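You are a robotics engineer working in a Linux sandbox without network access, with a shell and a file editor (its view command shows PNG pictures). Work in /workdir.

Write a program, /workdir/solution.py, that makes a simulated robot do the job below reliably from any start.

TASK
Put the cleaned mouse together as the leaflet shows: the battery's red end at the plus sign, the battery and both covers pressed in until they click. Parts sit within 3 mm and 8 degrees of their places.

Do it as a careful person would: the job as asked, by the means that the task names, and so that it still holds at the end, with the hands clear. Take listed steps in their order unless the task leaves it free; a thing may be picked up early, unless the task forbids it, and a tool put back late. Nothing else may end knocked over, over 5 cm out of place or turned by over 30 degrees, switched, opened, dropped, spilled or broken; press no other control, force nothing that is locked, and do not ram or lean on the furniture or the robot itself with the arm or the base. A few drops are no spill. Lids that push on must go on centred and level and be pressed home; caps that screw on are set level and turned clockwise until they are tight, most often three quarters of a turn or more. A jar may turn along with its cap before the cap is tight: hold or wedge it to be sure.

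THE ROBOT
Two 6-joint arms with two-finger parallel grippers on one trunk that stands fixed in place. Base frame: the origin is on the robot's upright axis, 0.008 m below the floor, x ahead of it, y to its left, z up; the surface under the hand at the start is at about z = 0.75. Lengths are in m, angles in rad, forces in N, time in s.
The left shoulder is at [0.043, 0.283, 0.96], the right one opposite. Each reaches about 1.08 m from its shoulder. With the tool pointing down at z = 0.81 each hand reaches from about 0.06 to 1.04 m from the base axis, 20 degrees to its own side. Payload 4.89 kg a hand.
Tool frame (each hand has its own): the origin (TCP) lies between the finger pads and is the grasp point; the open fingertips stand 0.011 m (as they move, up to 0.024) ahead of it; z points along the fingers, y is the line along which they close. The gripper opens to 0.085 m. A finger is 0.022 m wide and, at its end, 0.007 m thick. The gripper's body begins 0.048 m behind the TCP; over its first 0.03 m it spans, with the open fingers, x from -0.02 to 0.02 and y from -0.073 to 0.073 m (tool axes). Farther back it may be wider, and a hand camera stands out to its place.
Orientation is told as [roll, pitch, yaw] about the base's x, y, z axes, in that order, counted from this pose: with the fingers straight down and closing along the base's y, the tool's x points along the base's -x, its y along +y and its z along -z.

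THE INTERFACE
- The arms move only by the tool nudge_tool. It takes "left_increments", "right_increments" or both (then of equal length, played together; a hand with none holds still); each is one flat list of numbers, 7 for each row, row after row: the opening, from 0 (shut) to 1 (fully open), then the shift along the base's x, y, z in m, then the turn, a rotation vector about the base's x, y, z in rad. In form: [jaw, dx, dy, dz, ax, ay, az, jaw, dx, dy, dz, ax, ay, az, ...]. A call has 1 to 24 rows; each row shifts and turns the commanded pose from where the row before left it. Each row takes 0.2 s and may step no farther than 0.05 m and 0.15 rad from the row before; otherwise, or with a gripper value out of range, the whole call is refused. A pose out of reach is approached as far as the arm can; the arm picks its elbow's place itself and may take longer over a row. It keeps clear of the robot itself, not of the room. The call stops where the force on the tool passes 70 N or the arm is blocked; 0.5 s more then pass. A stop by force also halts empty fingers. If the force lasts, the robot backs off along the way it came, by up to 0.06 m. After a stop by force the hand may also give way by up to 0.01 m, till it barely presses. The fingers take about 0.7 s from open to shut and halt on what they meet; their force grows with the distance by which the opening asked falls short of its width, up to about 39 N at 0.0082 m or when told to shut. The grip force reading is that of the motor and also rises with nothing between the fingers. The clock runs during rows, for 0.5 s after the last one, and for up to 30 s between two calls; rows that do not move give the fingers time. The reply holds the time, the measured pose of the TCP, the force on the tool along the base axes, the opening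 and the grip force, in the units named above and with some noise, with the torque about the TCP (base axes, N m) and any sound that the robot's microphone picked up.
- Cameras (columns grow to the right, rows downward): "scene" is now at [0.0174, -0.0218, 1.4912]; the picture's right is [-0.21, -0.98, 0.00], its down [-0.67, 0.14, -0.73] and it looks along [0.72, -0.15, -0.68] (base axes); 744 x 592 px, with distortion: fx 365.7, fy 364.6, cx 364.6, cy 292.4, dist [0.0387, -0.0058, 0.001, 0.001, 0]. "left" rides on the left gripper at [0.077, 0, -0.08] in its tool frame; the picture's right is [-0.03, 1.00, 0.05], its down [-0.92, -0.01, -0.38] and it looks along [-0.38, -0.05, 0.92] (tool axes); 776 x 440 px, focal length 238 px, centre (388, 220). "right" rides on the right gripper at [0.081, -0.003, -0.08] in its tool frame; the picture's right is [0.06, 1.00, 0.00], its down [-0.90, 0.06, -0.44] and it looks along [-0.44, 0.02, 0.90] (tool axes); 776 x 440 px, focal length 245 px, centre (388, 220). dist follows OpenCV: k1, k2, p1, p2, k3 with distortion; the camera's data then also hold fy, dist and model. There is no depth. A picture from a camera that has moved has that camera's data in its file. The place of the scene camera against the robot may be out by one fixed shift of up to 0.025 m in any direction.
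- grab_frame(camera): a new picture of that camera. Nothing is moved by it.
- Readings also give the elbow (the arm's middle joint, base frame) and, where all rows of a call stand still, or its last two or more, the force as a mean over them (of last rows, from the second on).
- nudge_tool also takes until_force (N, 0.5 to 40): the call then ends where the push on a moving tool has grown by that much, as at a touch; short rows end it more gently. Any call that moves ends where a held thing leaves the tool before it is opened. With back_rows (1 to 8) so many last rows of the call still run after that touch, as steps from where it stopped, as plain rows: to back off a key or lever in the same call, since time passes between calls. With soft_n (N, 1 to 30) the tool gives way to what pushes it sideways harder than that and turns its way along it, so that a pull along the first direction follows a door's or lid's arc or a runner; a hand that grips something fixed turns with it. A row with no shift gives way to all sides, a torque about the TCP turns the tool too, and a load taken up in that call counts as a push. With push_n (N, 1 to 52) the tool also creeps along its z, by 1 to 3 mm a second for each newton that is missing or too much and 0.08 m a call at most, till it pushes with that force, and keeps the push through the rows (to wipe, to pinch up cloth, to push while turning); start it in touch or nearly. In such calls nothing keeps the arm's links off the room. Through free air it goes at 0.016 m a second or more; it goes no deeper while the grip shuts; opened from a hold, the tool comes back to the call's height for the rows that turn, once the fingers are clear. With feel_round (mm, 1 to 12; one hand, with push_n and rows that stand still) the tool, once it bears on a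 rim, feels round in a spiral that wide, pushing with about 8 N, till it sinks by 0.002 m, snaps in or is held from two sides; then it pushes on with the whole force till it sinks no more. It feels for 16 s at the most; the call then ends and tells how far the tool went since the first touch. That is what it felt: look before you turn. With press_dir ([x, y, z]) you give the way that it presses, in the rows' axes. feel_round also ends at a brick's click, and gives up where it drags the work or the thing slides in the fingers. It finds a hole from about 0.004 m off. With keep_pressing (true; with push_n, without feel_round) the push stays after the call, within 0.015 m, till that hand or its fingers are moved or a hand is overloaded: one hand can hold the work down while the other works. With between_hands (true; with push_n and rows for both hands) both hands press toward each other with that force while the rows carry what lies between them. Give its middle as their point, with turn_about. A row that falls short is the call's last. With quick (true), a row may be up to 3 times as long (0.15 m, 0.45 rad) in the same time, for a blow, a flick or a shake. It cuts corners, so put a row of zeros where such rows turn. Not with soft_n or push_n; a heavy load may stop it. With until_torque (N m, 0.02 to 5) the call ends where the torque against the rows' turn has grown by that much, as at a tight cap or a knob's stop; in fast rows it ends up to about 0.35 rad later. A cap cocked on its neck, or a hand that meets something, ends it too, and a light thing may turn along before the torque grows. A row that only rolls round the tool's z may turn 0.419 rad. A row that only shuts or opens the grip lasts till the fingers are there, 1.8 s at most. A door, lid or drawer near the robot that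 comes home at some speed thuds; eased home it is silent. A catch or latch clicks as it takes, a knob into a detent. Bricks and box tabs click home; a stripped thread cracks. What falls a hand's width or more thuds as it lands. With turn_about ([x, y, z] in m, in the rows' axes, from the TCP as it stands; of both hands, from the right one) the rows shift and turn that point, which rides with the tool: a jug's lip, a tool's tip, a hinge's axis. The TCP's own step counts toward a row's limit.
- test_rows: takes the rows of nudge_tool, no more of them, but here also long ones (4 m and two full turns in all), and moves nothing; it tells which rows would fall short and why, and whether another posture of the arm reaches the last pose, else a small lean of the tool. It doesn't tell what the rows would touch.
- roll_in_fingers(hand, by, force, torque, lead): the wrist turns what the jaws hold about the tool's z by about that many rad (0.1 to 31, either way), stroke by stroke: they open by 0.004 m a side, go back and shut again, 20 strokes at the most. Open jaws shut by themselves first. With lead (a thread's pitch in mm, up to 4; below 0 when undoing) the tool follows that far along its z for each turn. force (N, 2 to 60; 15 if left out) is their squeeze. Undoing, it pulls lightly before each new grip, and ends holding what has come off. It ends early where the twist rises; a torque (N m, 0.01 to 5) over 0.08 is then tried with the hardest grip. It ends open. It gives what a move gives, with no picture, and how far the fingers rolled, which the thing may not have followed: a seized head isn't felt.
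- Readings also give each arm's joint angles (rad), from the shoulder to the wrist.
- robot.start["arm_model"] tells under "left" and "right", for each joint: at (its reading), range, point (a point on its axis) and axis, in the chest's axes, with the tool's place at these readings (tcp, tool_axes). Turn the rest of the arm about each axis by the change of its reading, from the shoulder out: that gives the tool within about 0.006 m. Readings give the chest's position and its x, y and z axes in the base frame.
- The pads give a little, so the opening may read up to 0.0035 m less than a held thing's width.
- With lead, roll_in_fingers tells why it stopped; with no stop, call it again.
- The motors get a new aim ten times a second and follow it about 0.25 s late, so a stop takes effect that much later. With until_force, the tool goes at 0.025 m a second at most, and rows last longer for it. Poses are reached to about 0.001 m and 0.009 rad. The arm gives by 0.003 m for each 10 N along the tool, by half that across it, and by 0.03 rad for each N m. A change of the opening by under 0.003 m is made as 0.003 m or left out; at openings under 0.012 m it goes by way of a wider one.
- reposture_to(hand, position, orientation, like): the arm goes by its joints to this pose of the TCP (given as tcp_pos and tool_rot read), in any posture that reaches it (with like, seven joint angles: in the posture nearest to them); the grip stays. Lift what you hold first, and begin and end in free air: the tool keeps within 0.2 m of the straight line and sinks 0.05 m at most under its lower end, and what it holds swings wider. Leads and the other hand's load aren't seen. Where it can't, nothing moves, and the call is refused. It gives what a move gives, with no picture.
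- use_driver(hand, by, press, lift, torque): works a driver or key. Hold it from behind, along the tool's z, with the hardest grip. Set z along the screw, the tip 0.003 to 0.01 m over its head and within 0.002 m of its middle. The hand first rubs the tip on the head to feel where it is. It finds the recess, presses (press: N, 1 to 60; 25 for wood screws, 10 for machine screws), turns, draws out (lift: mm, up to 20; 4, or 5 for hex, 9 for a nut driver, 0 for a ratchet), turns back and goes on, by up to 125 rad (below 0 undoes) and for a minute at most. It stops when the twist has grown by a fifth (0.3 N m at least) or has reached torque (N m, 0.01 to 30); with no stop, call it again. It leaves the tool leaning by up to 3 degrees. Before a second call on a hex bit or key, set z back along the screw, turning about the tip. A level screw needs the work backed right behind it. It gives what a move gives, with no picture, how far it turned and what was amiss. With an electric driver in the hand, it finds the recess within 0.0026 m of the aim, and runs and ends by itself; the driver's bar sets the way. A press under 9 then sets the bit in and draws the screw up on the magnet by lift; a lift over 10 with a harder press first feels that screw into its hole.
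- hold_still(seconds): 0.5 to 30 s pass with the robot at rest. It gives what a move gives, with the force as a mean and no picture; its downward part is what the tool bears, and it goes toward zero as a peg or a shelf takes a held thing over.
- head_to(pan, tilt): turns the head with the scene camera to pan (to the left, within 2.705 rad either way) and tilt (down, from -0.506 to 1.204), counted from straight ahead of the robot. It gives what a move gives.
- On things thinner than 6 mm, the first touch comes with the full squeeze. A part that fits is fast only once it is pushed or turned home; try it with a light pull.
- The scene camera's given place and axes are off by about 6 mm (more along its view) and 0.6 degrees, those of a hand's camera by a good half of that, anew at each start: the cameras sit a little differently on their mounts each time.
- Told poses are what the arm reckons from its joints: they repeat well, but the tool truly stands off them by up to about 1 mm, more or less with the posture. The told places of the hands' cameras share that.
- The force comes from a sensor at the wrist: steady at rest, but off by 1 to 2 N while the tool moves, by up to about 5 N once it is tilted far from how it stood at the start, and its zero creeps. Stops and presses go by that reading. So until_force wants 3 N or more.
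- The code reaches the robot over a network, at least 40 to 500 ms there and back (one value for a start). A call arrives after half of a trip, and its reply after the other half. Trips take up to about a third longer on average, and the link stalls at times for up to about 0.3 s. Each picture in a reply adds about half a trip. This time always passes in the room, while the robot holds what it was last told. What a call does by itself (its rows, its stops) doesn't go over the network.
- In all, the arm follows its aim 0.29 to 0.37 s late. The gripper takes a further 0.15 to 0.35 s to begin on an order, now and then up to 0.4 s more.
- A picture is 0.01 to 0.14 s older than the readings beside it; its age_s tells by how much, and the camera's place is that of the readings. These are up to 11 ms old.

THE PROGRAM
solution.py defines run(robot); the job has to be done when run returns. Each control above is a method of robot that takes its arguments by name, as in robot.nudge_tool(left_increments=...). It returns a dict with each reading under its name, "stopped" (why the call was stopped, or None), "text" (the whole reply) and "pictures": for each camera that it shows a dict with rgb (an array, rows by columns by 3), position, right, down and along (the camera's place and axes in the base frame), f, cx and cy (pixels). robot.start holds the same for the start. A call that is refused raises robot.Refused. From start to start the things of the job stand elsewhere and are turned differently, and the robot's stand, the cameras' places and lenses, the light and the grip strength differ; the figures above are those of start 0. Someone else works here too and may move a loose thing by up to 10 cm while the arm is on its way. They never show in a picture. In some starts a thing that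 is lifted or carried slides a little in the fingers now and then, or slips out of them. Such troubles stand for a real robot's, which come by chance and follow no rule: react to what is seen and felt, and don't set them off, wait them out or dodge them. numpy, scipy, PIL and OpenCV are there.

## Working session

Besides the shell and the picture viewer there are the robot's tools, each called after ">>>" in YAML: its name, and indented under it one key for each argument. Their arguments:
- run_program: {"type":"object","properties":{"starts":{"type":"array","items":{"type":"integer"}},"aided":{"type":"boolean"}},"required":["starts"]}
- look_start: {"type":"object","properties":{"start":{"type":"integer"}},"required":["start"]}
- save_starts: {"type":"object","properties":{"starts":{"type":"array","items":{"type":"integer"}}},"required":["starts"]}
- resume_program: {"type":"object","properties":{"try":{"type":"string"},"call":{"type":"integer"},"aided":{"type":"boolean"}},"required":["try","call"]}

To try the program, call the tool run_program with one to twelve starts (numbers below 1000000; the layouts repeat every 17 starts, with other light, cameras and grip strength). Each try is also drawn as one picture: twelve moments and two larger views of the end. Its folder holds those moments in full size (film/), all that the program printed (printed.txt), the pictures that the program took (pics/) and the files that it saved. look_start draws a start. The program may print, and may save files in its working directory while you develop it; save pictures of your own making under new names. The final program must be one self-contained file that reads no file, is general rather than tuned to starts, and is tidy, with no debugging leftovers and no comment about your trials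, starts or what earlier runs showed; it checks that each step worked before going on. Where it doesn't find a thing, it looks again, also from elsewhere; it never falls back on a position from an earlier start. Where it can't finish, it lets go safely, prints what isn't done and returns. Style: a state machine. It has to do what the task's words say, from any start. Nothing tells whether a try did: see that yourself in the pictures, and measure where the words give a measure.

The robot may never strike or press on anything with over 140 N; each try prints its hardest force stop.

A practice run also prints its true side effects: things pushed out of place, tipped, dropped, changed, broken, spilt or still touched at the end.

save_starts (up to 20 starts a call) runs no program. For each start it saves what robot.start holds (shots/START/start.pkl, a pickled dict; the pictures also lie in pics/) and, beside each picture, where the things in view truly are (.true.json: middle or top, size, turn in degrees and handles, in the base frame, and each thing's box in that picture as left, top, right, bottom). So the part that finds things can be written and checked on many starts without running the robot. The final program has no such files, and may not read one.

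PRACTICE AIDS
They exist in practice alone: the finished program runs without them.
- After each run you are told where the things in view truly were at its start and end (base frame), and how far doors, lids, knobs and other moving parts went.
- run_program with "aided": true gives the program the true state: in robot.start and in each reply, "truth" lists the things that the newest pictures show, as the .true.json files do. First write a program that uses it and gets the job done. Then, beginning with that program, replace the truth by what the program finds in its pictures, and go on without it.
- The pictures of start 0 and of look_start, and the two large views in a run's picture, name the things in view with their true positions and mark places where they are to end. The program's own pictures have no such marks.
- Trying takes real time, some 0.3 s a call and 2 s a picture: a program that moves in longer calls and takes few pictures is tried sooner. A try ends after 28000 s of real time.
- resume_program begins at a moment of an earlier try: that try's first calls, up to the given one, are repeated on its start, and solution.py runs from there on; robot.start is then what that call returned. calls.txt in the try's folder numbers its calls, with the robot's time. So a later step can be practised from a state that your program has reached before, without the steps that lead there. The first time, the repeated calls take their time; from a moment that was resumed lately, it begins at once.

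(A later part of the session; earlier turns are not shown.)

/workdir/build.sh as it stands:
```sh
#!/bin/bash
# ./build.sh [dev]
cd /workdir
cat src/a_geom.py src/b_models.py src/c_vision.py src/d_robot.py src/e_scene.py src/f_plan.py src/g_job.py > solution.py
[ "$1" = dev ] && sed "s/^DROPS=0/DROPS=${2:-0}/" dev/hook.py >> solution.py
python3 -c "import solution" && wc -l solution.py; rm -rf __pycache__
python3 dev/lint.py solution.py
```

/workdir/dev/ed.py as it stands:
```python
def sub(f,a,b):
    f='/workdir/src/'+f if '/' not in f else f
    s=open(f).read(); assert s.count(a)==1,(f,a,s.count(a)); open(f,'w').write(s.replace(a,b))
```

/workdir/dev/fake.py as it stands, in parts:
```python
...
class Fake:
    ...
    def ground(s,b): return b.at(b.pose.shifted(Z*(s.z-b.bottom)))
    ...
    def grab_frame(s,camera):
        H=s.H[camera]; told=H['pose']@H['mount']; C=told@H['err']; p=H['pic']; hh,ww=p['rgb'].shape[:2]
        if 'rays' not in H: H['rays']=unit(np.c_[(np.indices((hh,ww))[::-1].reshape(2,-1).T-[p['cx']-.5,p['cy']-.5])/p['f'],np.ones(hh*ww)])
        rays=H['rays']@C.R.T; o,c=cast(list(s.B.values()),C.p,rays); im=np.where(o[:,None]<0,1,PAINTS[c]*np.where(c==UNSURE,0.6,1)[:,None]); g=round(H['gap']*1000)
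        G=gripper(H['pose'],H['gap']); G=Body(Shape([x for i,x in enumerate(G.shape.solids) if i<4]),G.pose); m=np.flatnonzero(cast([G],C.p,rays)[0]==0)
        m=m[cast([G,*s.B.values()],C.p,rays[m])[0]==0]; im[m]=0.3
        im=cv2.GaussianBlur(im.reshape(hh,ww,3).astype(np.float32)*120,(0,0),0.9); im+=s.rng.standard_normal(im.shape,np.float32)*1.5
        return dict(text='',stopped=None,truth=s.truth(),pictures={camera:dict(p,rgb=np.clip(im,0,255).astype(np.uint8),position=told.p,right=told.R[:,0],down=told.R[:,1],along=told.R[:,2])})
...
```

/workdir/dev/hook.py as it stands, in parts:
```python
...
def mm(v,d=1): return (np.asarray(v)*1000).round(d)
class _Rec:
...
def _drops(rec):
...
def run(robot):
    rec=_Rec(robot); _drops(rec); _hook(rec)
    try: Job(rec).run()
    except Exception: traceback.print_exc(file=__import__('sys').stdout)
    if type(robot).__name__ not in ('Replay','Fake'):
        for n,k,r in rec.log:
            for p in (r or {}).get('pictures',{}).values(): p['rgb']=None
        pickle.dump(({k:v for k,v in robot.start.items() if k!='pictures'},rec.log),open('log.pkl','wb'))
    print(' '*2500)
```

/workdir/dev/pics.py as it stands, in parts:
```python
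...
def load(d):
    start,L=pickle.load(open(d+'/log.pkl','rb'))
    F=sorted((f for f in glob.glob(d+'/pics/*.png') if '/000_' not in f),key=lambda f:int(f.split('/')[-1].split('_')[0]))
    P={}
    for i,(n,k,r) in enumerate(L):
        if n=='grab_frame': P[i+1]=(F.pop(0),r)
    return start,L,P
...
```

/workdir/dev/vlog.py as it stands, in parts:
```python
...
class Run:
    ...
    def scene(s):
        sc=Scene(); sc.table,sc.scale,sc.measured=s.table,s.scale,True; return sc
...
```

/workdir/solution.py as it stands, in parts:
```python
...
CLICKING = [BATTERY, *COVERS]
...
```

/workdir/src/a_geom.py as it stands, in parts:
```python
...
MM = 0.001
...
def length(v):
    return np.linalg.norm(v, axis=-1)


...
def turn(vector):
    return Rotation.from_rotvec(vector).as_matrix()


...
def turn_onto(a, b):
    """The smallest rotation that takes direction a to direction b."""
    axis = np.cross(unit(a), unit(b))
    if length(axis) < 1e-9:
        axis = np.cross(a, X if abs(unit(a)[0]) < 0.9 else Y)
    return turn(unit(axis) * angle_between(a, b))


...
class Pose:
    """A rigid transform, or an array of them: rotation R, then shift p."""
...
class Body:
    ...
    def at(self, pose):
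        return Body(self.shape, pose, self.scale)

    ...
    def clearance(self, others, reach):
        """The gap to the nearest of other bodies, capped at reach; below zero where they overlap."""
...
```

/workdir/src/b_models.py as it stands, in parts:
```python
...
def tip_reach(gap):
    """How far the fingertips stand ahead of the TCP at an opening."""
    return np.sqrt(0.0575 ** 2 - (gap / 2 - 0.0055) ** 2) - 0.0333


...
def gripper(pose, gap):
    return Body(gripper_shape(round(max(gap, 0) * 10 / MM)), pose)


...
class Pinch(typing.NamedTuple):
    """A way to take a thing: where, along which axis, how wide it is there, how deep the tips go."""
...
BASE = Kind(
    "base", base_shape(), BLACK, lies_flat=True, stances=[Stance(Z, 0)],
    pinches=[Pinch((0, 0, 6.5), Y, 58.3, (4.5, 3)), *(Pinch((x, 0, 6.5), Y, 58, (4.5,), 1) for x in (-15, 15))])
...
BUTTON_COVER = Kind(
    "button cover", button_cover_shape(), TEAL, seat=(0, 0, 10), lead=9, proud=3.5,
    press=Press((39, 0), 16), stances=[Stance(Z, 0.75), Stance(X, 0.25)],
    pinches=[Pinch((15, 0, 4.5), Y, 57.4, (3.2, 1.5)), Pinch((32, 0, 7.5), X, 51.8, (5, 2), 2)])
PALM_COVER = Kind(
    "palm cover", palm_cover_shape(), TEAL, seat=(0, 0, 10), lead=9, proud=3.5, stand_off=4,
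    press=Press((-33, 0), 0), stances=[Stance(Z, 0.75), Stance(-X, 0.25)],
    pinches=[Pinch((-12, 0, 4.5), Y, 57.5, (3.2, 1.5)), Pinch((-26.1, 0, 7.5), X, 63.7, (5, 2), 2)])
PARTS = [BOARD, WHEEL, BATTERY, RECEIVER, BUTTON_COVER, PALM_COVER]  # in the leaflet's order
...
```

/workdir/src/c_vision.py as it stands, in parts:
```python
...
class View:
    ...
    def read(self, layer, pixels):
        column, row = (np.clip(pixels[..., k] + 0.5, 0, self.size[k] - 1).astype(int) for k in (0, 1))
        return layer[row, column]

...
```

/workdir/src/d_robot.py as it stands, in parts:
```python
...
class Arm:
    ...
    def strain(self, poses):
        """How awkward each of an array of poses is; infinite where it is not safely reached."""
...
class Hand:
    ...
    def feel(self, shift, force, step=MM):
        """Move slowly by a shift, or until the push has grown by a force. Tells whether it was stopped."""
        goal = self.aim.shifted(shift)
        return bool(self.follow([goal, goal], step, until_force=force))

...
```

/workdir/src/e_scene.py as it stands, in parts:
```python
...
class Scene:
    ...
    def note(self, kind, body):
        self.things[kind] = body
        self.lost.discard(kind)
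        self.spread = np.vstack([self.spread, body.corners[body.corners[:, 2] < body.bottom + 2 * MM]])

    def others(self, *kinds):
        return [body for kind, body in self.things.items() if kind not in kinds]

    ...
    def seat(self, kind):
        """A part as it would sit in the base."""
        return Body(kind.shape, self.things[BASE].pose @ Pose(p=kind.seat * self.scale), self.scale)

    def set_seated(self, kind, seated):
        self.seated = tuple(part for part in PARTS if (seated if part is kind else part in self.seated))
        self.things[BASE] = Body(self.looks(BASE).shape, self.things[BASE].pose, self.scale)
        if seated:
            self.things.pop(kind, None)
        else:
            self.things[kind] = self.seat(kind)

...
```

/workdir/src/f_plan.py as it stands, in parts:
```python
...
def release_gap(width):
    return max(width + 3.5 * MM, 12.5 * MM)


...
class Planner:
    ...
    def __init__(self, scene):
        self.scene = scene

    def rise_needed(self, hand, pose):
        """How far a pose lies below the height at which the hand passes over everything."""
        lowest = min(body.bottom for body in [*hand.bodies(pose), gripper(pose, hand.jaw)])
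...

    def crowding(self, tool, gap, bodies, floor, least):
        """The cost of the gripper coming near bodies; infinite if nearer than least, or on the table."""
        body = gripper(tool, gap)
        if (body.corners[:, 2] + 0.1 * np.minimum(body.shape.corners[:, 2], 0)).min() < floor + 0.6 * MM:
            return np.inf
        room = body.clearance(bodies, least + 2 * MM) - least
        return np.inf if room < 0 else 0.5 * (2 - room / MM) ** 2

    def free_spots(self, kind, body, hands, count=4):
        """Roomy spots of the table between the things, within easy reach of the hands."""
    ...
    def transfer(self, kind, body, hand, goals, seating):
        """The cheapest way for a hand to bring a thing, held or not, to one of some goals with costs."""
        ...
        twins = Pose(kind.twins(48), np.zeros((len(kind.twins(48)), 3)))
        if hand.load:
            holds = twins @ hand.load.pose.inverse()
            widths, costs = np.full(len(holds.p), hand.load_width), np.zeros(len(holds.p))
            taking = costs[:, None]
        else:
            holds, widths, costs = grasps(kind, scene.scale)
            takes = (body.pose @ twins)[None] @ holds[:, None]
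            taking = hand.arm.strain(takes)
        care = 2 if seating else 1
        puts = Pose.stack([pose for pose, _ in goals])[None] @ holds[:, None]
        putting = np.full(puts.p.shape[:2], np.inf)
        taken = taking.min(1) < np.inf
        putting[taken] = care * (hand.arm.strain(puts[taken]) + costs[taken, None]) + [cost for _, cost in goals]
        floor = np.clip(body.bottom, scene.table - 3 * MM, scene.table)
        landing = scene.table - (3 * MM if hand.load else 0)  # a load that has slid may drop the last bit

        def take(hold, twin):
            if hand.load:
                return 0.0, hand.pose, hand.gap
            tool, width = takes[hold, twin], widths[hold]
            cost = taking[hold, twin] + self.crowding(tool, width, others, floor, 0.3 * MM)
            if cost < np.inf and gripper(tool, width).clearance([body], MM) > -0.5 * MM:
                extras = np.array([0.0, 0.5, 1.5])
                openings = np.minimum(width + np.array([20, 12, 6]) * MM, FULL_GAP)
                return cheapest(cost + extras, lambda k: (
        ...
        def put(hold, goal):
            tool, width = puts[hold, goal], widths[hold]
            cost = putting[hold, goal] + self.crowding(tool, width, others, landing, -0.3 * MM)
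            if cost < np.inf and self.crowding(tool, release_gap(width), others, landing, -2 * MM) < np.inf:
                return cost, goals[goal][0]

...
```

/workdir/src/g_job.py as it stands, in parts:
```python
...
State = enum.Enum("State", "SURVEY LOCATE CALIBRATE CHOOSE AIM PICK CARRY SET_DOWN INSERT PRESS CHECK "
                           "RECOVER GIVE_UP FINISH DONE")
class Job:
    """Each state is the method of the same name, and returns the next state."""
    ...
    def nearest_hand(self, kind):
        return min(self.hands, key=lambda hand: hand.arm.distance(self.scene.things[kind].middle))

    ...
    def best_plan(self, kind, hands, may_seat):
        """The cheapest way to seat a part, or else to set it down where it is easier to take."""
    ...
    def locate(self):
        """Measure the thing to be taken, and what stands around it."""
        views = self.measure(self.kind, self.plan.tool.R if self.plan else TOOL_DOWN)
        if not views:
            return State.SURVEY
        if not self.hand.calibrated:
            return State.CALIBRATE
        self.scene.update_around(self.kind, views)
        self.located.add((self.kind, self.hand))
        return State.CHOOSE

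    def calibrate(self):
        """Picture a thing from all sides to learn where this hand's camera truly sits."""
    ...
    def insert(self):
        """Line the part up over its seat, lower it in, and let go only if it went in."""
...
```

```bash
cd /workdir && cat dev/fake.py
```

```text
# kinematic stand-in robot: python3 dev/fake.py START [rand] [drop=N] [move=N] [lie=part]
import sys,pickle,json,glob
exec(compile(open('/workdir/solution.py').read(),'/workdir/solution.py','exec'))
class Fake:
    class Refused(Exception): pass
    def __init__(s,n,opt):
        s.opt=opt; s.rng=np.random.default_rng(n); s.start=pickle.load(open(f'/workdir/shots/{n%17}/start.pkl','rb')); s.t=0; s.picks=0; s.seated={}
        T={t['name']:t for f in sorted(glob.glob(f'/workdir/shots/{n%17}/pics/*.true.json')+glob.glob(f'/workdir/shots/{n%17+17}/pics/*.true.json')) for t in json.load(open(f))['things']}
        s.z=T['mouse base']['foot_top_z'][0]; s.S=T['mouse base']['size'][0]/0.1164; s.B={}
        for k in (LEAFLET,REST,BASE,*PARTS):
            t=T.get(_N[k])
            while True:
                if k is LEAFLET: t=t or dict(centre=[1.12,0],yaw=-90)
                elif t is None or 'rand' in opt: t=dict(centre=[s.rng.uniform(0.62,1.0 if k is not BASE else 0.92),s.rng.uniform(-0.45,0.45)*(0.6 if k is BASE else 1)],yaw=s.rng.uniform(0,360))
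                R=turn(Z*np.radians(t['yaw']+90*(k is LEAFLET))); b=Body(k.shape,Pose(R,[*(t['centre'][:2]-(R@k.shape.middle)[:2]*s.S),0]),s.S); b=s.ground(b)
                if k.name.startswith(opt.get('lie','#')): b=s.tumble(k,b)
                if b.clearance(s.B.values(),0.004)>0.003: break
                t=None
            s.B[k]=b
        s.H={}
        for h in ('left','right'):
            P=Pose(Rotation.from_euler('xyz',s.start[h+'_tool_rot']).as_matrix()@TOOL_DOWN,s.start[h+'_tcp_pos']); pic=s.start['pictures'][h]
            s.H[h]=dict(aim=P,pose=P,gap=0.085,held=None,F=np.zeros(3),mount=P.inverse()@camera_pose(pic),pic=pic,err=Pose().stepped(s.rng.normal(0,1,6)*[.002,.002,.004,.003,.003,.003]),arm=Arm(s.start['arm_model'][h],np.array(s.start['chest position'])),masks={})
        s.start['truth']=s.truth()
    def ground(s,b): return b.at(b.pose.shifted(Z*(s.z-b.bottom)))
    def tumble(s,k,b):
        c=s.rng.choice; R={WHEEL:X*0.96,RECEIVER:X*1.6,BATTERY:X*1.0,BOARD:X*c([0,0,2.1]),BASE:X*0}.get(k,X*np.pi)
        R=turn(Z*s.rng.uniform(0,6.3))@turn(R); return s.ground(b.at(Pose(R,b.middle-R@b.shape.middle*b.scale)))
    def truth(s): return [dict(name=_N[k],centre=b.middle,yaw=np.degrees(np.arctan2(b.pose.R[1,0],b.pose.R[0,0])),tilt=round(np.degrees(np.arccos(np.clip(b.pose.R[2,2],-1,1))))) for k,b in s.B.items()]
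    def grab_frame(s,camera):
        H=s.H[camera]; told=H['pose']@H['mount']; C=told@H['err']; p=H['pic']; hh,ww=p['rgb'].shape[:2]
        if 'rays' not in H: H['rays']=unit(np.c_[(np.indices((hh,ww))[::-1].reshape(2,-1).T-[p['cx']-.5,p['cy']-.5])/p['f'],np.ones(hh*ww)])
        rays=H['rays']@C.R.T; o,c=cast(list(s.B.values()),C.p,rays); im=np.where(o[:,None]<0,1,PAINTS[c]*np.where(c==UNSURE,0.6,1)[:,None]); g=round(H['gap']*1000)
        G=gripper(H['pose'],H['gap']); G=Body(Shape([x for i,x in enumerate(G.shape.solids) if i<4]),G.pose); m=np.flatnonzero(cast([G],C.p,rays)[0]==0)
        m=m[cast([G,*s.B.values()],C.p,rays[m])[0]==0]; im[m]=0.3
        im=cv2.GaussianBlur(im.reshape(hh,ww,3).astype(np.float32)*120,(0,0),0.9); im+=s.rng.standard_normal(im.shape,np.float32)*1.5
        return dict(text='',stopped=None,truth=s.truth(),pictures={camera:dict(p,rgb=np.clip(im,0,255).astype(np.uint8),position=told.p,right=told.R[:,0],down=told.R[:,1],along=told.R[:,2])})
    def seatoff(s,k,b):
        if k is BASE: return None
        st=b.at(s.B[BASE].pose@Pose(p=k.seat*s.S)); d=b.middle-st.middle
        return d[2] if length(d[:2])<0.0014 and k.angle(b.pose.R,st.pose.R)<0.08 else None
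    def place(s,k,b):
        s.B[k]=b
        for q,z in s.seated.items(): s.B[q]=s.B[q].at(s.B[BASE].pose@Pose(p=q.seat*s.S+Z*z))
    def nudge_tool(s,until_force=None,**kw):
        (key,rows),=kw.items(); h=key.split('_')[0]; H=s.H[h]; rows=np.reshape(rows,(-1,7)); stopped=None; text=''; REST_={BATTERY:0.0046,BUTTON_COVER:0.0013,PALM_COVER:0.0013}
        if len(rows)>24 or length(rows[:,1:4]).max()>0.05 or length(rows[:,4:]).max()>0.15 or not np.isfinite(rows).all(): raise s.Refused('bad rows')
        for r in rows:
            s.t+=0.2; H['aim']=P=H['aim'].stepped(r[1:]); jaw=r[0]*0.085
            if not np.isfinite(H['arm'].joints(P[None])).all(): print('      !!! UNREACHABLE',P.p.round(3))
            if H['held'] and jaw>H['gap']:
                k=H['held'][0]; H['held']=None
                if s.seatoff(k,s.B[k]) is not None: s.seated[k]=REST_.get(k,0)
                b=s.B[k]; up=k.uprightest(b.pose).R[:,2]
                if up[2]>(0.5 if k.colour==TEAL else 0.97): R=turn_onto(up,Z)@b.pose.R; b=b.at(Pose(R,b.middle-R@b.shape.middle*b.scale))
                s.place(k,s.ground(b))
            if not H['held']:
                for k in (*PARTS,BASE) if jaw<H['gap']-1e-4 else ():
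                    L=P.local(s.B[k].world(k.shape.skin(6000)[0])); L=L[(abs(L[:,0])<0.011)&(abs(L[:,1])<H['gap']/2)&(L[:,2]<tip_reach(jaw+0.006))&(L[:,2]>-0.02)]
                    if len(L)>3 and np.ptp(L[:,1])>jaw:
                        H['gap']=np.ptp(L[:,1]); H['held']=k,(P.inverse()@s.B[k].pose).shifted(-Y*(L[:,1].max()+L[:,1].min())/2); s.seated.pop(k,0); s.picks+=1; s.rows=0; break
                else: H['gap']=jaw
            g=gripper(P,H['gap']); depth=s.z-g.bottom; k=None
            if H['held']:
                k,rel=H['held']; b=s.B[k].at(P@rel); d=s.seatoff(k,b); s.rows+=1
                depth=max(depth,s.z-b.bottom,REST_.get(k,0)-d if d is not None else -b.clearance([x for q,x in s.B.items() if q is not k and not (k is BASE and q in s.seated)],0.001))
                if s.picks==int(s.opt.get('drop',0)) and s.rows==9:
                    while True:
                        c=s.tumble(k,b.at(b.pose.shifted(s.rng.normal(0,0.025,3))))
                        if c.clearance([x for q,x in s.B.items() if q is not k],0.002)>0.001: break
                    s.place(k,c); H['held']=None; H['gap']=jaw; stopped='the held thing left the tool'; H['pose']=P; break
            for q,b in s.B.items():
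                if q is k: continue
                lift=0
                while g.at(P.shifted(Z*lift)).clearance([b],0.001)<(-0.0001 if q in s.seated and not H['held'] and q.press else -0.002): lift+=0.0005
                if lift and q in s.seated and s.seated[q] and lift>0.011: s.seated[q]=0; s.place(BASE,s.B[BASE]); text='heard: snap'
                if lift and not until_force and q not in s.seated: print('      !!! COLLISION',q.name,lift)
                depth=max(depth,lift)
            depth=max(depth,0); H['pose']=P.shifted(Z*depth); H['F']=Z*depth*2000
            if H['held']: s.place(k,s.B[k].at(H['pose']@rel))
            if until_force and depth>0.0005: stopped='force'; H['aim']=H['pose']; H['F']=Z*0; break
        if 'move' in s.opt and s.t>float(s.opt['move']):
            del s.opt['move']; k=min((q for q in (BASE,*PARTS) if q not in s.seated and not (H['held'] and H['held'][0] is q)),key=lambda q:length(s.B[q].middle-H['pose'].p))
            while True:
                b=s.B[k].at(s.B[k].pose.stepped(np.r_[unit(s.rng.normal(0,1,2))*0.09,0,0,0,s.rng.normal(0,0.3)]))
                if b.clearance([x for q,x in s.B.items() if q is not k and q not in s.seated],0.003)>0.002: break
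            s.place(k,b); print('      (moved %s)'%k.name)
        return {'text':text,'stopped':stopped,'time':s.t,h+'_tcp_pos':H['pose'].p,h+'_tool_rot':Rotation.from_matrix(H['pose'].R@TOOL_DOWN.T).as_euler('xyz'),h+'_finger_gap':H['gap'],h+'_contact_force':H['F'],h+'_joint angles':np.insert(H['arm'].joints(H['pose'][None])[0],2,0)}
if __name__=='__main__':
    F=Fake(int(sys.argv[1]),dict((a+'=').split('=')[:2] for a in sys.argv[2:])); t0=time.time(); run(F)
    print('RESULT',sys.argv[1:],'OK' if len(F.seated)==6 and not any(F.seated.values()) else 'FAIL %s'%[k.name for k in PARTS if F.seated.get(k,1)],'picks',F.picks,'%.0fs'%(time.time()-t0))
```

```bash
cd /workdir && export OMP_NUM_THREADS=1 OPENBLAS_NUM_THREADS=1 && cat > /tmp/t1.py <<'E'
import sys; sys.path.insert(0,'/workdir/dev')
from fake import *
for n in (0,1,2,3,5,6,8):
    F=Fake(n,{}); J=Job(F); sc=J.scene; sc.table,sc.scale,sc.measured=F.z,F.S,True
    for q,b in F.B.items(): sc.note(q,b)
    for h in J.hands: h.calibrated=True
    out=[]
    for k in PARTS:
        ps=[J.planner.transfer(k,sc.things[k],h,[(sc.seat(k).pose,0)],True) for h in J.hands]
        p=min(filter(None,ps),default=None,key=lambda p:p.cost)
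        if p: out.append('%s c%.1f cl %.1f/%.1f'%(k.name[:6],p.cost,gripper(p.put,p.width).clearance(sc.others(k),0.005)*1000,gripper(p.put,release_gap(p.width)).clearance(sc.others(k),0.005)*1000))
        sc.set_seated(k,True)
    print(n,'%.2f'%F.S,out)
E
python3 /tmp/t1.py; ls runs | cut -c1-3 | uniq -c | tr '\n' ' '; grep -n "STEEPEST_TILT =" src/*; df -h /workdir | tail -1
```

```text
0 0.95 ['circui c0.1 cl 1.7/1.5', 'scroll c1.3 cl 1.3/1.3', 'batter c0.7 cl 0.6/-1.1', 'receiv c0.0 cl 2.5/0.7', 'button c0.8 cl 0.5/2.0', 'palm c c0.6 cl 0.6/1.9']
1 1.01 ['circui c0.2 cl 2.5/1.6', 'scroll c0.1 cl 1.4/1.4', 'receiv c0.7 cl 2.7/1.1', 'button c10.1 cl 0.9/1.8', 'palm c c0.7 cl 0.7/2.1']
2 1.01 ['circui c6.4 cl 3.5/3.5', 'scroll c0.4 cl 1.4/1.4', 'batter c0.3 cl 1.1/-0.6', 'receiv c0.0 cl 2.7/1.1', 'button c8.5 cl 0.1/-0.8', 'palm c c0.6 cl 0.7/2.1']
3 1.07 ['circui c0.4 cl 3.3/1.7', 'scroll c0.1 cl 1.5/1.5', 'batter c0.4 cl 1.7/-0.1', 'receiv c1.0 cl 2.9/1.9', 'button c0.8 cl 0.5/2.1']
5 0.93 ['circui c0.1 cl 1.5/1.5', 'scroll c0.2 cl 1.3/1.2', 'batter c1.8 cl 0.5/-1.3', 'receiv c0.1 cl 2.5/0.5', 'button c0.9 cl 0.5/2.0', 'palm c c0.7 cl 0.7/1.9']
6 1.00 ['circui c2.3 cl 2.8/2.8', 'scroll c2.3 cl 2.2/2.4', 'batter c7.0 cl 1.0/-0.7', 'receiv c6.8 cl 0.7/0.7', 'button c5.9 cl 0.7/1.7', 'palm c c7.0 cl 0.9/1.9']
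8 0.96 ['circui c1.8 cl 2.3/1.0', 'scroll c0.1 cl 1.3/1.3', 'batter c1.6 cl 0.8/-1.0', 'receiv c0.0 cl 2.6/0.7', 'button c0.9 cl 0.5/2.0', 'palm c c0.6 cl 0.7/2.0']
      1 002       1 004       1 005       9 006       8 007       1 008       1 009       8 012      10 014       6 015       6 016      12 017      12 018       1 019      12 020      12 021      12 022 src/a_geom.py:25:STEEPEST_TILT = 1.1
/dev/vda        252G  9.2G   72G  12% /
```

```bash
cd /workdir && export OMP_NUM_THREADS=1 OPENBLAS_NUM_THREADS=1 && python3 - <<'E'
exec(open('/workdir/dev/ed.py').read())
sub('f_plan','''        self.scene = scene

    def rise_needed''','''        self.scene = scene
        self.tried = []  # where the tool has gripped before; a thing that is still there wants another grasp

    def rise_needed''') if False else None
E
cat dev/ed.py; sed -n 1,140p src/a_geom.py
```

```text
def sub(f,a,b):
    f='/workdir/src/'+f if '/' not in f else f
    s=open(f).read(); assert s.count(a)==1,(f,a,s.count(a)); open(f,'w').write(s.replace(a,b))
"""Puts the wireless mouse together: board, wheel, battery, receiver, button cover, palm cover.

Every thing has a small 3D model. The models are fitted to the hand cameras' pictures to find
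the things, to see how a part sits in the fingers, and to check each part in its seat.
"""
import collections
import copy
import enum
import functools
import itertools
import re
import typing

import cv2
import numpy as np
from scipy import ndimage
from scipy.spatial import ConvexHull
from scipy.spatial.transform import Rotation

MM = 0.001
X, Y, Z = np.eye(3)
TOOL_DOWN = np.diag([-1.0, 1.0, -1.0])
FULL_GAP = 0.085
TABLE_HEIGHT = 0.75  # roughly; the true height is measured
STEEPEST_TILT = 1.1


# ---------------------------------------------------------------------------------------------
# Geometry
# ---------------------------------------------------------------------------------------------

def unit(v):
    return v / np.maximum(np.linalg.norm(v, axis=-1, keepdims=True), 1e-12)


def length(v):
    return np.linalg.norm(v, axis=-1)


def wrap(angle):
    return (angle + np.pi) % (2 * np.pi) - np.pi


def turn(vector):
    return Rotation.from_rotvec(vector).as_matrix()


def turn_vector(matrix):
    return Rotation.from_matrix(matrix).as_rotvec()


def angle_between(a, b):
    return np.arccos(np.clip(unit(a) @ unit(b), -1, 1))


def turn_onto(a, b):
    """The smallest rotation that takes direction a to direction b."""
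    axis = np.cross(unit(a), unit(b))
    if length(axis) < 1e-9:
        axis = np.cross(a, X if abs(unit(a)[0]) < 0.9 else Y)
    return turn(unit(axis) * angle_between(a, b))


def in_front(points, margin=0.0):
    """Whether points lie over the stretch of table that the arms can work on."""
    return (np.abs(points[..., :2] - [0.82, 0]) < np.add([0.34, 0.75], margin)).all(-1)


class Pose:
    """A rigid transform, or an array of them: rotation R, then shift p."""

    def __init__(self, R=np.eye(3), p=(0, 0, 0)):
        self.R, self.p = np.array(R, float), np.array(p, float)

    def __matmul__(self, other):
        return Pose(self.R @ other.R, (self.R @ other.p[..., None])[..., 0] + self.p)

    def __getitem__(self, index):
        return Pose(self.R[index], self.p[index])

    @staticmethod
    def stack(poses):
        return Pose([pose.R for pose in poses], [pose.p for pose in poses])

    def __call__(self, points):
        return np.asarray(points) @ self.R.T + self.p

    def local(self, points):
        return (np.asarray(points) - self.p) @ self.R

    def inverse(self):
        return Pose(self.R.T, -self.p @ self.R)

    def shifted(self, by):
        return Pose(self.R, self.p + by)

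    def step_to(self, other):
        """Shift and rotation vector, in the outer axes, that lead to the other pose."""
        return np.r_[other.p - self.p, turn_vector(other.R @ self.R.T)]

    def stepped(self, step):
        return Pose(turn(step[3:6]) @ self.R, self.p + step[:3])


class Shape:
    """A union of convex solids, each given as (corners in mm, colour)."""

    def __init__(self, solids):
        self.solids = solids
        self.colours = np.array([colour for _, colour in solids])
        self.corners = np.vstack([corners for corners, _ in solids]) * MM
        self.planes, self.bounds = [], []
        ends, sides, triangles, first = [], [], [], 0
        for number, (corners, _) in enumerate(solids):
            hull = ConvexHull(np.asarray(corners) * MM)
            _, distinct = np.unique(hull.equations.round(6) + 0.0, axis=0, return_index=True)
            self.planes.append(hull.equations[distinct])
            self.bounds.append((hull.min_bound, hull.max_bound))
            normals = hull.equations[:, :3]
            face, k = np.nonzero(hull.neighbors > np.arange(len(normals))[:, None])
            pairs = np.stack([normals[face], normals[hull.neighbors[face, k]]], 1)
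            bent = (pairs[:, 0] * pairs[:, 1]).sum(1) < 1 - 1e-7
            pair_ends = np.c_[hull.simplices[face, (k + 1) % 3], hull.simplices[face, (k + 2) % 3]]
            ends.append(first + pair_ends[bent])
            sides.append(pairs[bent])
            triangles.append((first + hull.simplices, normals, np.full(len(normals), number)))
            first += len(corners)
        self.ends, self.sides = np.vstack(ends), np.vstack(sides)
        self.sharp = (self.sides[:, 0] * self.sides[:, 1]).sum(1) < 0.8
        self.triangles = [np.concatenate(column) for column in zip(*triangles)]
        self.middle = (self.corners.min(0) + self.corners.max(0)) / 2
        self.radius = length(self.corners - self.middle).max()
        self._skins = {}

    def wire(self):
        """The corners, and points along the sharp edges."""
        edge, part = self.along_edges(self.sharp, 2 * MM)
        start, end = self.corners[self.ends[edge].T]
        return np.vstack([self.corners, start + (end - start) * part[:, None]])
```

```bash
cd /workdir && export OMP_NUM_THREADS=1 OPENBLAS_NUM_THREADS=1 && python3 - <<'E'
exec(open('/workdir/dev/ed.py').read())
sub('f_plan.py','''        self.scene = scene

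    def rise_needed''','''        self.scene = scene
        self.tried = []  # where the tool has gripped before; a thing that is still there wants another grasp

    def rise_needed''')
sub('f_plan.py','''    def crowding(self, tool, gap, bodies, floor, least):
        """The cost of the gripper coming near bodies; infinite if nearer than least, or on the table."""''',
'''    def crowding(self, tool, gap, bodies, floor, least, spare=0.0):
        """The cost of the gripper coming near bodies; infinite within least plus spare of them, or on the table."""''')
sub('f_plan.py','return np.inf if room < 0 else','return np.inf if room < spare else')
sub('f_plan.py','''            taking = hand.arm.strain(takes)
''','''            taking = hand.arm.strain(takes)
            for tool in (tool for tool in self.tried if length(tool.p - body.middle) < 0.06):
                taking += 2 * ((length(takes.p - tool.p) < 8 * MM) & (takes.R[..., 2] @ tool.R[:, 2] > 0.99))
''')
sub('f_plan.py','''        landing = scene.table - (3 * MM if hand.load else 0)  # a load that has slid may drop the last bit
''','''        landing = scene.table - (3 * MM if hand.load else 0)  # a load that has slid may drop the last bit
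        spare = 0.0 if hand.load else 0.5 * MM  # a thing is never held quite as planned
''')
sub('f_plan.py','self.crowding(tool, width, others, landing, -0.3 * MM)','self.crowding(tool, width, others, landing, -0.3 * MM, spare)')
sub('g_job.py','''            return State.CHOOSE
        if hand.feel(plan.tool.p''','''            return State.CHOOSE
        self.planner.tried.append(plan.tool)
        if hand.feel(plan.tool.p''')
sub('b_models.py','''    pinches=[Pinch((15, 0, 4.5), Y, 57.4, (3.2, 1.5)), Pinch((32, 0, 7.5), X, 51.8, (5, 2), 2)])''',
'''    pinches=[Pinch((15, 0, 4.5), Y, 57.4, (3.2, 1.5)), Pinch((18, 0, 5), Y, 57.4, (0,), 1.2),
             Pinch((32, 0, 7.5), X, 51.8, (5, 2), 2)])''')
sub('b_models.py','''    pinches=[Pinch((-12, 0, 4.5), Y, 57.5, (3.2, 1.5)), Pinch((-26.1, 0, 7.5), X, 63.7, (5, 2), 2)])''',
'''    pinches=[Pinch((-12, 0, 4.5), Y, 57.5, (3.2, 1.5)), Pinch((-9, 0, 5.5), Y, 57.5, (0,), 1.2),
             Pinch((-26.1, 0, 7.5), X, 63.7, (5, 2), 2)])''')
E
./build.sh dev; cat > /tmp/t2.py <<'E'
import sys; sys.path.insert(0,'/workdir/dev')
from fake import *
for n in (0,2,3,5):
  for k,up in ((BUTTON_COVER,X),(PALM_COVER,-X)):
    F=Fake(n,{}); J=Job(F); sc=J.scene; sc.table,sc.scale,sc.measured=F.z,F.S,True
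    for q,b in F.B.items(): sc.note(q,b)
    for h in J.hands: h.calibrated=True
    for p in PARTS[:PARTS.index(k)]: sc.set_seated(p,True)
    b=sc.things[k]; out=[]
    spot=J.planner.free_spots(k,b,[J.nearest_hand(BASE)])[0][0]
    for yaw in range(0,360,60):
        R=turn(Z*np.radians(yaw))@turn_onto(up,Z)
        sc.things[k]=F.ground(b.at(Pose(R,spot-R@k.shape.middle*F.S)))
        J.visits[State.SET_DOWN,k]=1
        p=J.best_plan(k,J.hands,True)
        out.append('none' if not p else '%s c%.0f w%.0f %.0f/%.0f tip %s cl %.1f'%('SEAT' if p.seating else 'rest',p.cost,p.width/F.S*1000,*[np.degrees(np.arccos(-P.R[2,2])) for P in (p.tool,p.put)],mm(p.grasp(Z*tip_reach(p.width)))[[0,2]],gripper(p.put,p.width).clearance(sc.others(k),0.005)*1000))
    print(n,k.name,*out,sep='\n   ')
E
python3 /tmp/t2.py; python3 /tmp/t1.py
```

```text
2001 solution.py
0
   button cover
   rest c14 w57 30/60 tip [13.3 11.2] cl 5.0
   SEAT c10 w57 60/30 tip [17.   4.7] cl 0.5
   SEAT c14 w57 52/37 tip [23.   0.2] cl 0.3
   rest c40 w57 22/23 tip [11.4  5.4] cl 5.0
   rest c14 w57 30/60 tip [13.3 11.2] cl 5.0
   SEAT c10 w57 60/30 tip [17.   4.7] cl 0.5
0
   palm cover
   rest c12 w58 52/38 tip [-5.3  7.6] cl 5.0
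   rest c12 w58 52/38 tip [-5.3  7.6] cl 5.0
   rest c12 w58 52/38 tip [-5.3  7.6] cl 5.0
   rest c12 w58 52/38 tip [-5.3  7.6] cl 5.0
   rest c12 w58 52/38 tip [-5.3  7.6] cl 5.0
   rest c12 w58 60/30 tip [-5.   7.2] cl 5.0
2
   button cover
   rest c13 w57 30/60 tip [14.3 11.5] cl 5.0
   SEAT c10 w57 52/38 tip [18.1  5. ] cl 0.3
   SEAT c10 w57 60/30 tip [18.1  5. ] cl 0.5
   rest c24 w57 0/61 tip [11.9 12. ] cl 5.0
   rest c18 w57 23/53 tip [16.6  8.7] cl 5.0
   SEAT c9 w57 60/30 tip [18.1  5. ] cl 0.5
2
   palm cover
   rest c40 w58 23/23 tip [-9.1  5.8] cl 5.0
   rest c11 w58 52/38 tip [-5.9  8. ] cl 5.0
   rest c12 w58 52/38 tip [-5.9  8. ] cl 5.0
   rest c13 w58 37/52 tip [-6.3  9.6] cl 5.0
   rest c12 w58 60/30 tip [-5.6  7.5] cl 5.0
   rest c11 w58 52/38 tip [-5.9  8. ] cl 5.0
3
   button cover
   SEAT c10 w57 52/38 tip [19.2  5.3] cl 0.4
   SEAT c10 w57 60/30 tip [19.2  5.3] cl 0.5
   rest c11 w57 52/38 tip [16.   7.8] cl 5.0
   rest c13 w57 30/60 tip [15.4 11.8] cl 5.0
   SEAT c10 w57 60/30 tip [19.2  5.3] cl 0.5
   SEAT c10 w57 52/38 tip [19.2  5.3] cl 0.4
3
   palm cover
   rest c13 w58 30/60 tip [-7.6 10.5] cl 5.0
   SEAT c9 w58 60/30 tip [-6.1  7.9] cl 1.6
   SEAT c10 w58 52/38 tip [-6.4  8.3] cl 1.1
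   SEAT c10 w58 52/38 tip [-6.4  8.3] cl 1.1
   SEAT c9 w58 60/30 tip [-6.1  7.9] cl 1.6
   SEAT c9 w58 60/30 tip [-6.1  7.9] cl 1.6
5
   button cover
   SEAT c13 w57 30/60 tip [13.  11.1] cl 1.1
   SEAT c10 w57 60/30 tip [16.7  4.6] cl 0.5
   SEAT c10 w57 52/38 tip [16.7  4.6] cl 0.3
   rest c40 w57 22/23 tip [11.2  5.3] cl 5.0
   SEAT c13 w57 30/60 tip [13.  11.1] cl 1.1
   SEAT c10 w57 60/30 tip [16.7  4.6] cl 0.5
5
   palm cover
   rest c27 w58 0/61 tip [-9.7  4.2] cl 5.0
   rest c14 w58 37/53 tip [-3.8 11.1] cl 5.0
   SEAT c11 w58 52/38 tip [-5.2  7.5] cl 0.6
   SEAT c11 w58 52/38 tip [-5.2  7.5] cl 0.6
   SEAT c11 w58 52/38 tip [-5.2  7.5] cl 0.6
   SEAT c11 w58 52/38 tip [-5.2  7.5] cl 0.6
0 0.95 ['circui c0.1 cl 1.7/1.5', 'scroll c1.3 cl 1.3/1.3', 'batter c0.7 cl 0.6/-1.1', 'receiv c0.0 cl 2.5/0.7', 'button c0.8 cl 0.5/2.0', 'palm c c0.6 cl 0.6/1.9']
1 1.01 ['circui c0.2 cl 2.5/1.6', 'scroll c0.1 cl 1.4/1.4', 'receiv c0.7 cl 2.7/1.1', 'button c10.1 cl 0.9/1.8', 'palm c c0.7 cl 0.7/2.1']
2 1.01 ['circui c6.4 cl 3.5/3.5', 'scroll c0.4 cl 1.4/1.4', 'batter c0.3 cl 1.1/-0.6', 'receiv c0.0 cl 2.7/1.1', 'palm c c0.6 cl 0.7/2.1']
3 1.07 ['circui c0.4 cl 3.3/1.7', 'scroll c0.1 cl 1.5/1.5', 'batter c0.4 cl 1.7/-0.1', 'receiv c1.0 cl 2.9/1.9', 'button c0.8 cl 0.5/2.1']
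5 0.93 ['circui c0.1 cl 1.5/1.5', 'scroll c0.2 cl 1.3/1.2', 'batter c1.8 cl 0.5/-1.3', 'receiv c0.1 cl 2.5/0.5', 'button c0.9 cl 0.5/2.0', 'palm c c0.7 cl 0.7/1.9']
6 1.00 ['circui c2.3 cl 2.8/2.8', 'scroll c2.3 cl 2.2/2.4', 'batter c7.0 cl 1.0/-0.7', 'receiv c6.8 cl 0.7/0.7', 'button c5.4 cl 1.3/2.6', 'palm c c6.4 cl 0.9/2.0']
8 0.96 ['circui c1.8 cl 2.3/1.0', 'scroll c0.1 cl 1.3/1.3', 'batter c1.6 cl 0.8/-1.0', 'receiv c0.0 cl 2.6/0.7', 'button c0.9 cl 0.5/2.0', 'palm c c0.6 cl 0.7/2.0']
```

```bash
cd /workdir && cat build.sh && python3 - <<'E'
exec(open('/workdir/dev/ed.py').read())
sub('/workdir/dev/hook.py','''    try: Job(rec).run()
''','''    job=Job(rec)
    if PRESET:
        job.scene.seated=tuple(PARTS[:PRESET]); job.scene.lost-=set(job.scene.seated); job.hands[0].clicks=sum(k in CLICKING for k in job.scene.seated)
    try: job.run()
''')
sub('/workdir/dev/hook.py','DROPS=0\n','DROPS=0\nPRESET=0\n')
E
./build.sh dev && sed -i 's/^PRESET=0/PRESET=4/' solution.py; sed -n 243,248p runs/022_start155/calls.txt | cut -c1-150
```

```text
#!/bin/bash
# ./build.sh [dev]
cd /workdir
cat src/a_geom.py src/b_models.py src/c_vision.py src/d_robot.py src/e_scene.py src/f_plan.py src/g_job.py > solution.py
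[ "$1" = dev ] && sed "s/^DROPS=0/DROPS=${2:-0}/" dev/hook.py >> solution.py
python3 -c "import solution" && wc -l solution.py; rm -rf __pycache__
python3 dev/lint.py solution.py
2005 solution.py
243 534.0 s nudge_tool
244 535.8 s nudge_tool
245 537.6 s nudge_tool
246 542.4 s nudge_tool
247 542.7 s grab_frame
248 545.0 s nudge_tool
```

>>> resume_program:
  try: "022_start155"
  call: 246

```text
start 155: the program crashed; ended at 543 s after 0 calls; force stops 0; side effects: none; picture: runs/023_start155/film.png
truly, at the start (base frame, m): mouse base middle [0.859, -0.245, 0.752], turned -172.0 degrees; circuit board middle [0.933, 0.088, 0.756], turned 133.0 degrees; scroll wheel middle [0.88, -0.08, 0.756], turned -20.0 degrees; mouse receiver middle [0.745, -0.123, 0.755], turned -137.0 degrees; mouse battery middle [0.901, -0.152, 0.752], turned -57.0 degrees; button cover middle [0.923, -0.531, 0.759], turned -17.0 degrees; palm cover middle [0.757, -0.38, 0.759], turned -85.0 degrees; parts rest middle [0.831, 0.111, 0.753], turned -102.0 degrees
truly, at the end (base frame, m): mouse base middle [0.859, -0.244, 0.752], turned -172.0 degrees; circuit board middle [0.829, -0.249, 0.759], turned -172.0 degrees; scroll wheel middle [0.826, -0.249, 0.767], turned 8.0 degrees; mouse receiver middle [0.885, -0.257, 0.758], turned -172.0 degrees; mouse battery middle [0.883, -0.237, 0.755], turned -171.0 degrees; button cover middle [0.803, -0.111, 0.771], turned -110.0 degrees; palm cover middle [0.757, -0.38, 0.759], turned -85.0 degrees; parts rest middle [0.831, 0.111, 0.753], turned -102.0 degrees; leaflet middle [1.059, -0.179, 0.873], turned -92.0 degrees
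Traceback (most recent call last):
  File "solution.py", line 1995, in run
    rec=_Rec(robot); _drops(rec); _hook(rec)
                     ~~~~~~^^^^^
  File "solution.py", line 1981, in _drops
    rng=np.random.default_rng(int(abs(rec.start['pictures']['left']['f'])*1000)); done=collections.Counter(); f=Job.carry
                                      ~~~~~~~~~~~~~~~~~~~~~^^^^^^^^
KeyError: 'left'
```

```bash
cd /workdir && python3 dev/brief.py 'runs/023*'; grep -E "plan|height|load|snap" runs/023*/printed.txt | cut -c1-170 | tail -40
```

```text
023_start155   => Traceback (most recent call last):  => KeyError: 'left'
```

```bash
cd /workdir && python3 - <<'E'
exec(open('/workdir/dev/ed.py').read())
sub('/workdir/dev/hook.py','''    rec=_Rec(robot); _drops(rec)''','''    if PRESET:
        robot.start['pictures']={c:robot.grab_frame(camera=c)['pictures'][c] for c in ('left','right')}
        if 'arm_model' not in robot.start: robot.start['arm_model']=pickle.load(open('/workdir/runs/022_start155/log.pkl','rb'))[0]['arm_model']
    rec=_Rec(robot); _drops(rec)''')
E
./build.sh dev && sed -i 's/^PRESET=0/PRESET=4/' solution.py
```

```text
2008 solution.py
```

>>> resume_program:
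  try: "022_start155"
  call: 246

```text
start 155: the program ran to its end; ended at 826 s after 130 calls; force stops 0; side effects: none; picture: runs/024_start155/film.png
truly, at the start (base frame, m): mouse base middle [0.859, -0.245, 0.752], turned -172.0 degrees; circuit board middle [0.933, 0.088, 0.756], turned 133.0 degrees; scroll wheel middle [0.88, -0.08, 0.756], turned -20.0 degrees; mouse receiver middle [0.745, -0.123, 0.755], turned -137.0 degrees; mouse battery middle [0.901, -0.152, 0.752], turned -57.0 degrees; button cover middle [0.923, -0.531, 0.759], turned -17.0 degrees; palm cover middle [0.757, -0.38, 0.759], turned -85.0 degrees; parts rest middle [0.831, 0.111, 0.753], turned -102.0 degrees
truly, at the end (base frame, m): mouse base middle [0.862, -0.245, 0.752], turned -171.0 degrees; scroll wheel middle [0.828, -0.25, 0.767], turned 9.0 degrees; button cover middle [0.83, -0.25, 0.769], turned -172.0 degrees; palm cover middle [0.888, -0.24, 0.769], turned -171.0 degrees
```

```bash
cd /workdir && python3 dev/brief.py 'runs/024*'; grep -E "plan|height|load|snap" runs/024*/printed.txt | cut -c1-170 | tail -40
```

```text
024_start155  | base/L: SURVEY | base/R: l CAL | BTN/R: ok | PLM/R: ok FIN DONE
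    plan button cover right cost 9.5 SEAT w 57.8 open 77.8 tilt 60/30 tip [18.1  0.   5. ] goal [ 859. -245.  756.] 0.8s
    plan button cover right cost 9.5 SEAT w 57.8 open 77.8 tilt 60/30 tip [18.1  0.   5. ] goal [ 860. -244.  756.] 0.7s
    load sup 0.75 d [ 0.3  0.  -0.3  0.1 -1.4  4.1] gap 55.6 
    plan button cover right cost 3.8 SEAT w 57.8 open 55.6 tilt 60/30 tip [17.7  0.1  5.4] goal [ 859. -245.  756.] 0.0s
    load sup 0.85 d [ 0.3 -0.  -0.5 -2.  -0.9  3.1] gap 57.1 
    height 1.4
      #77 [ 821.  -250.6  799.3] F [-5.  -0.6 19.9] gap 16.1  | heard: snap
    height -2.0
    plan palm cover right cost 0.7 SEAT w 57.9 open 77.9 tilt 0/0 tip [-12.1   0.    1.3] goal [ 861. -245.  756.] 0.1s
    plan palm cover right cost 0.7 SEAT w 57.9 open 77.9 tilt 1/0 tip [-12.1   0.    1.3] goal [ 861. -245.  756.] 0.0s
    load sup 0.85 d [-0.2  0.1 -0.3 -1.9  6.9 -0.2] gap 56.9 
    plan palm cover right cost 0.3 SEAT w 57.9 open 56.9 tilt 1/0 tip [-12.    0.1   1.9] goal [ 861. -245.  756.] 0.0s
    load sup 0.85 d [ 0.1  0.  -0.4 -0.2  4.9  3.4] gap 58.3 
    height 1.0
      #119 [ 893.5 -238.6  806.1] F [-3.5  1.8 24.4] gap 0.0  | heard: snap
    height -1.2
```

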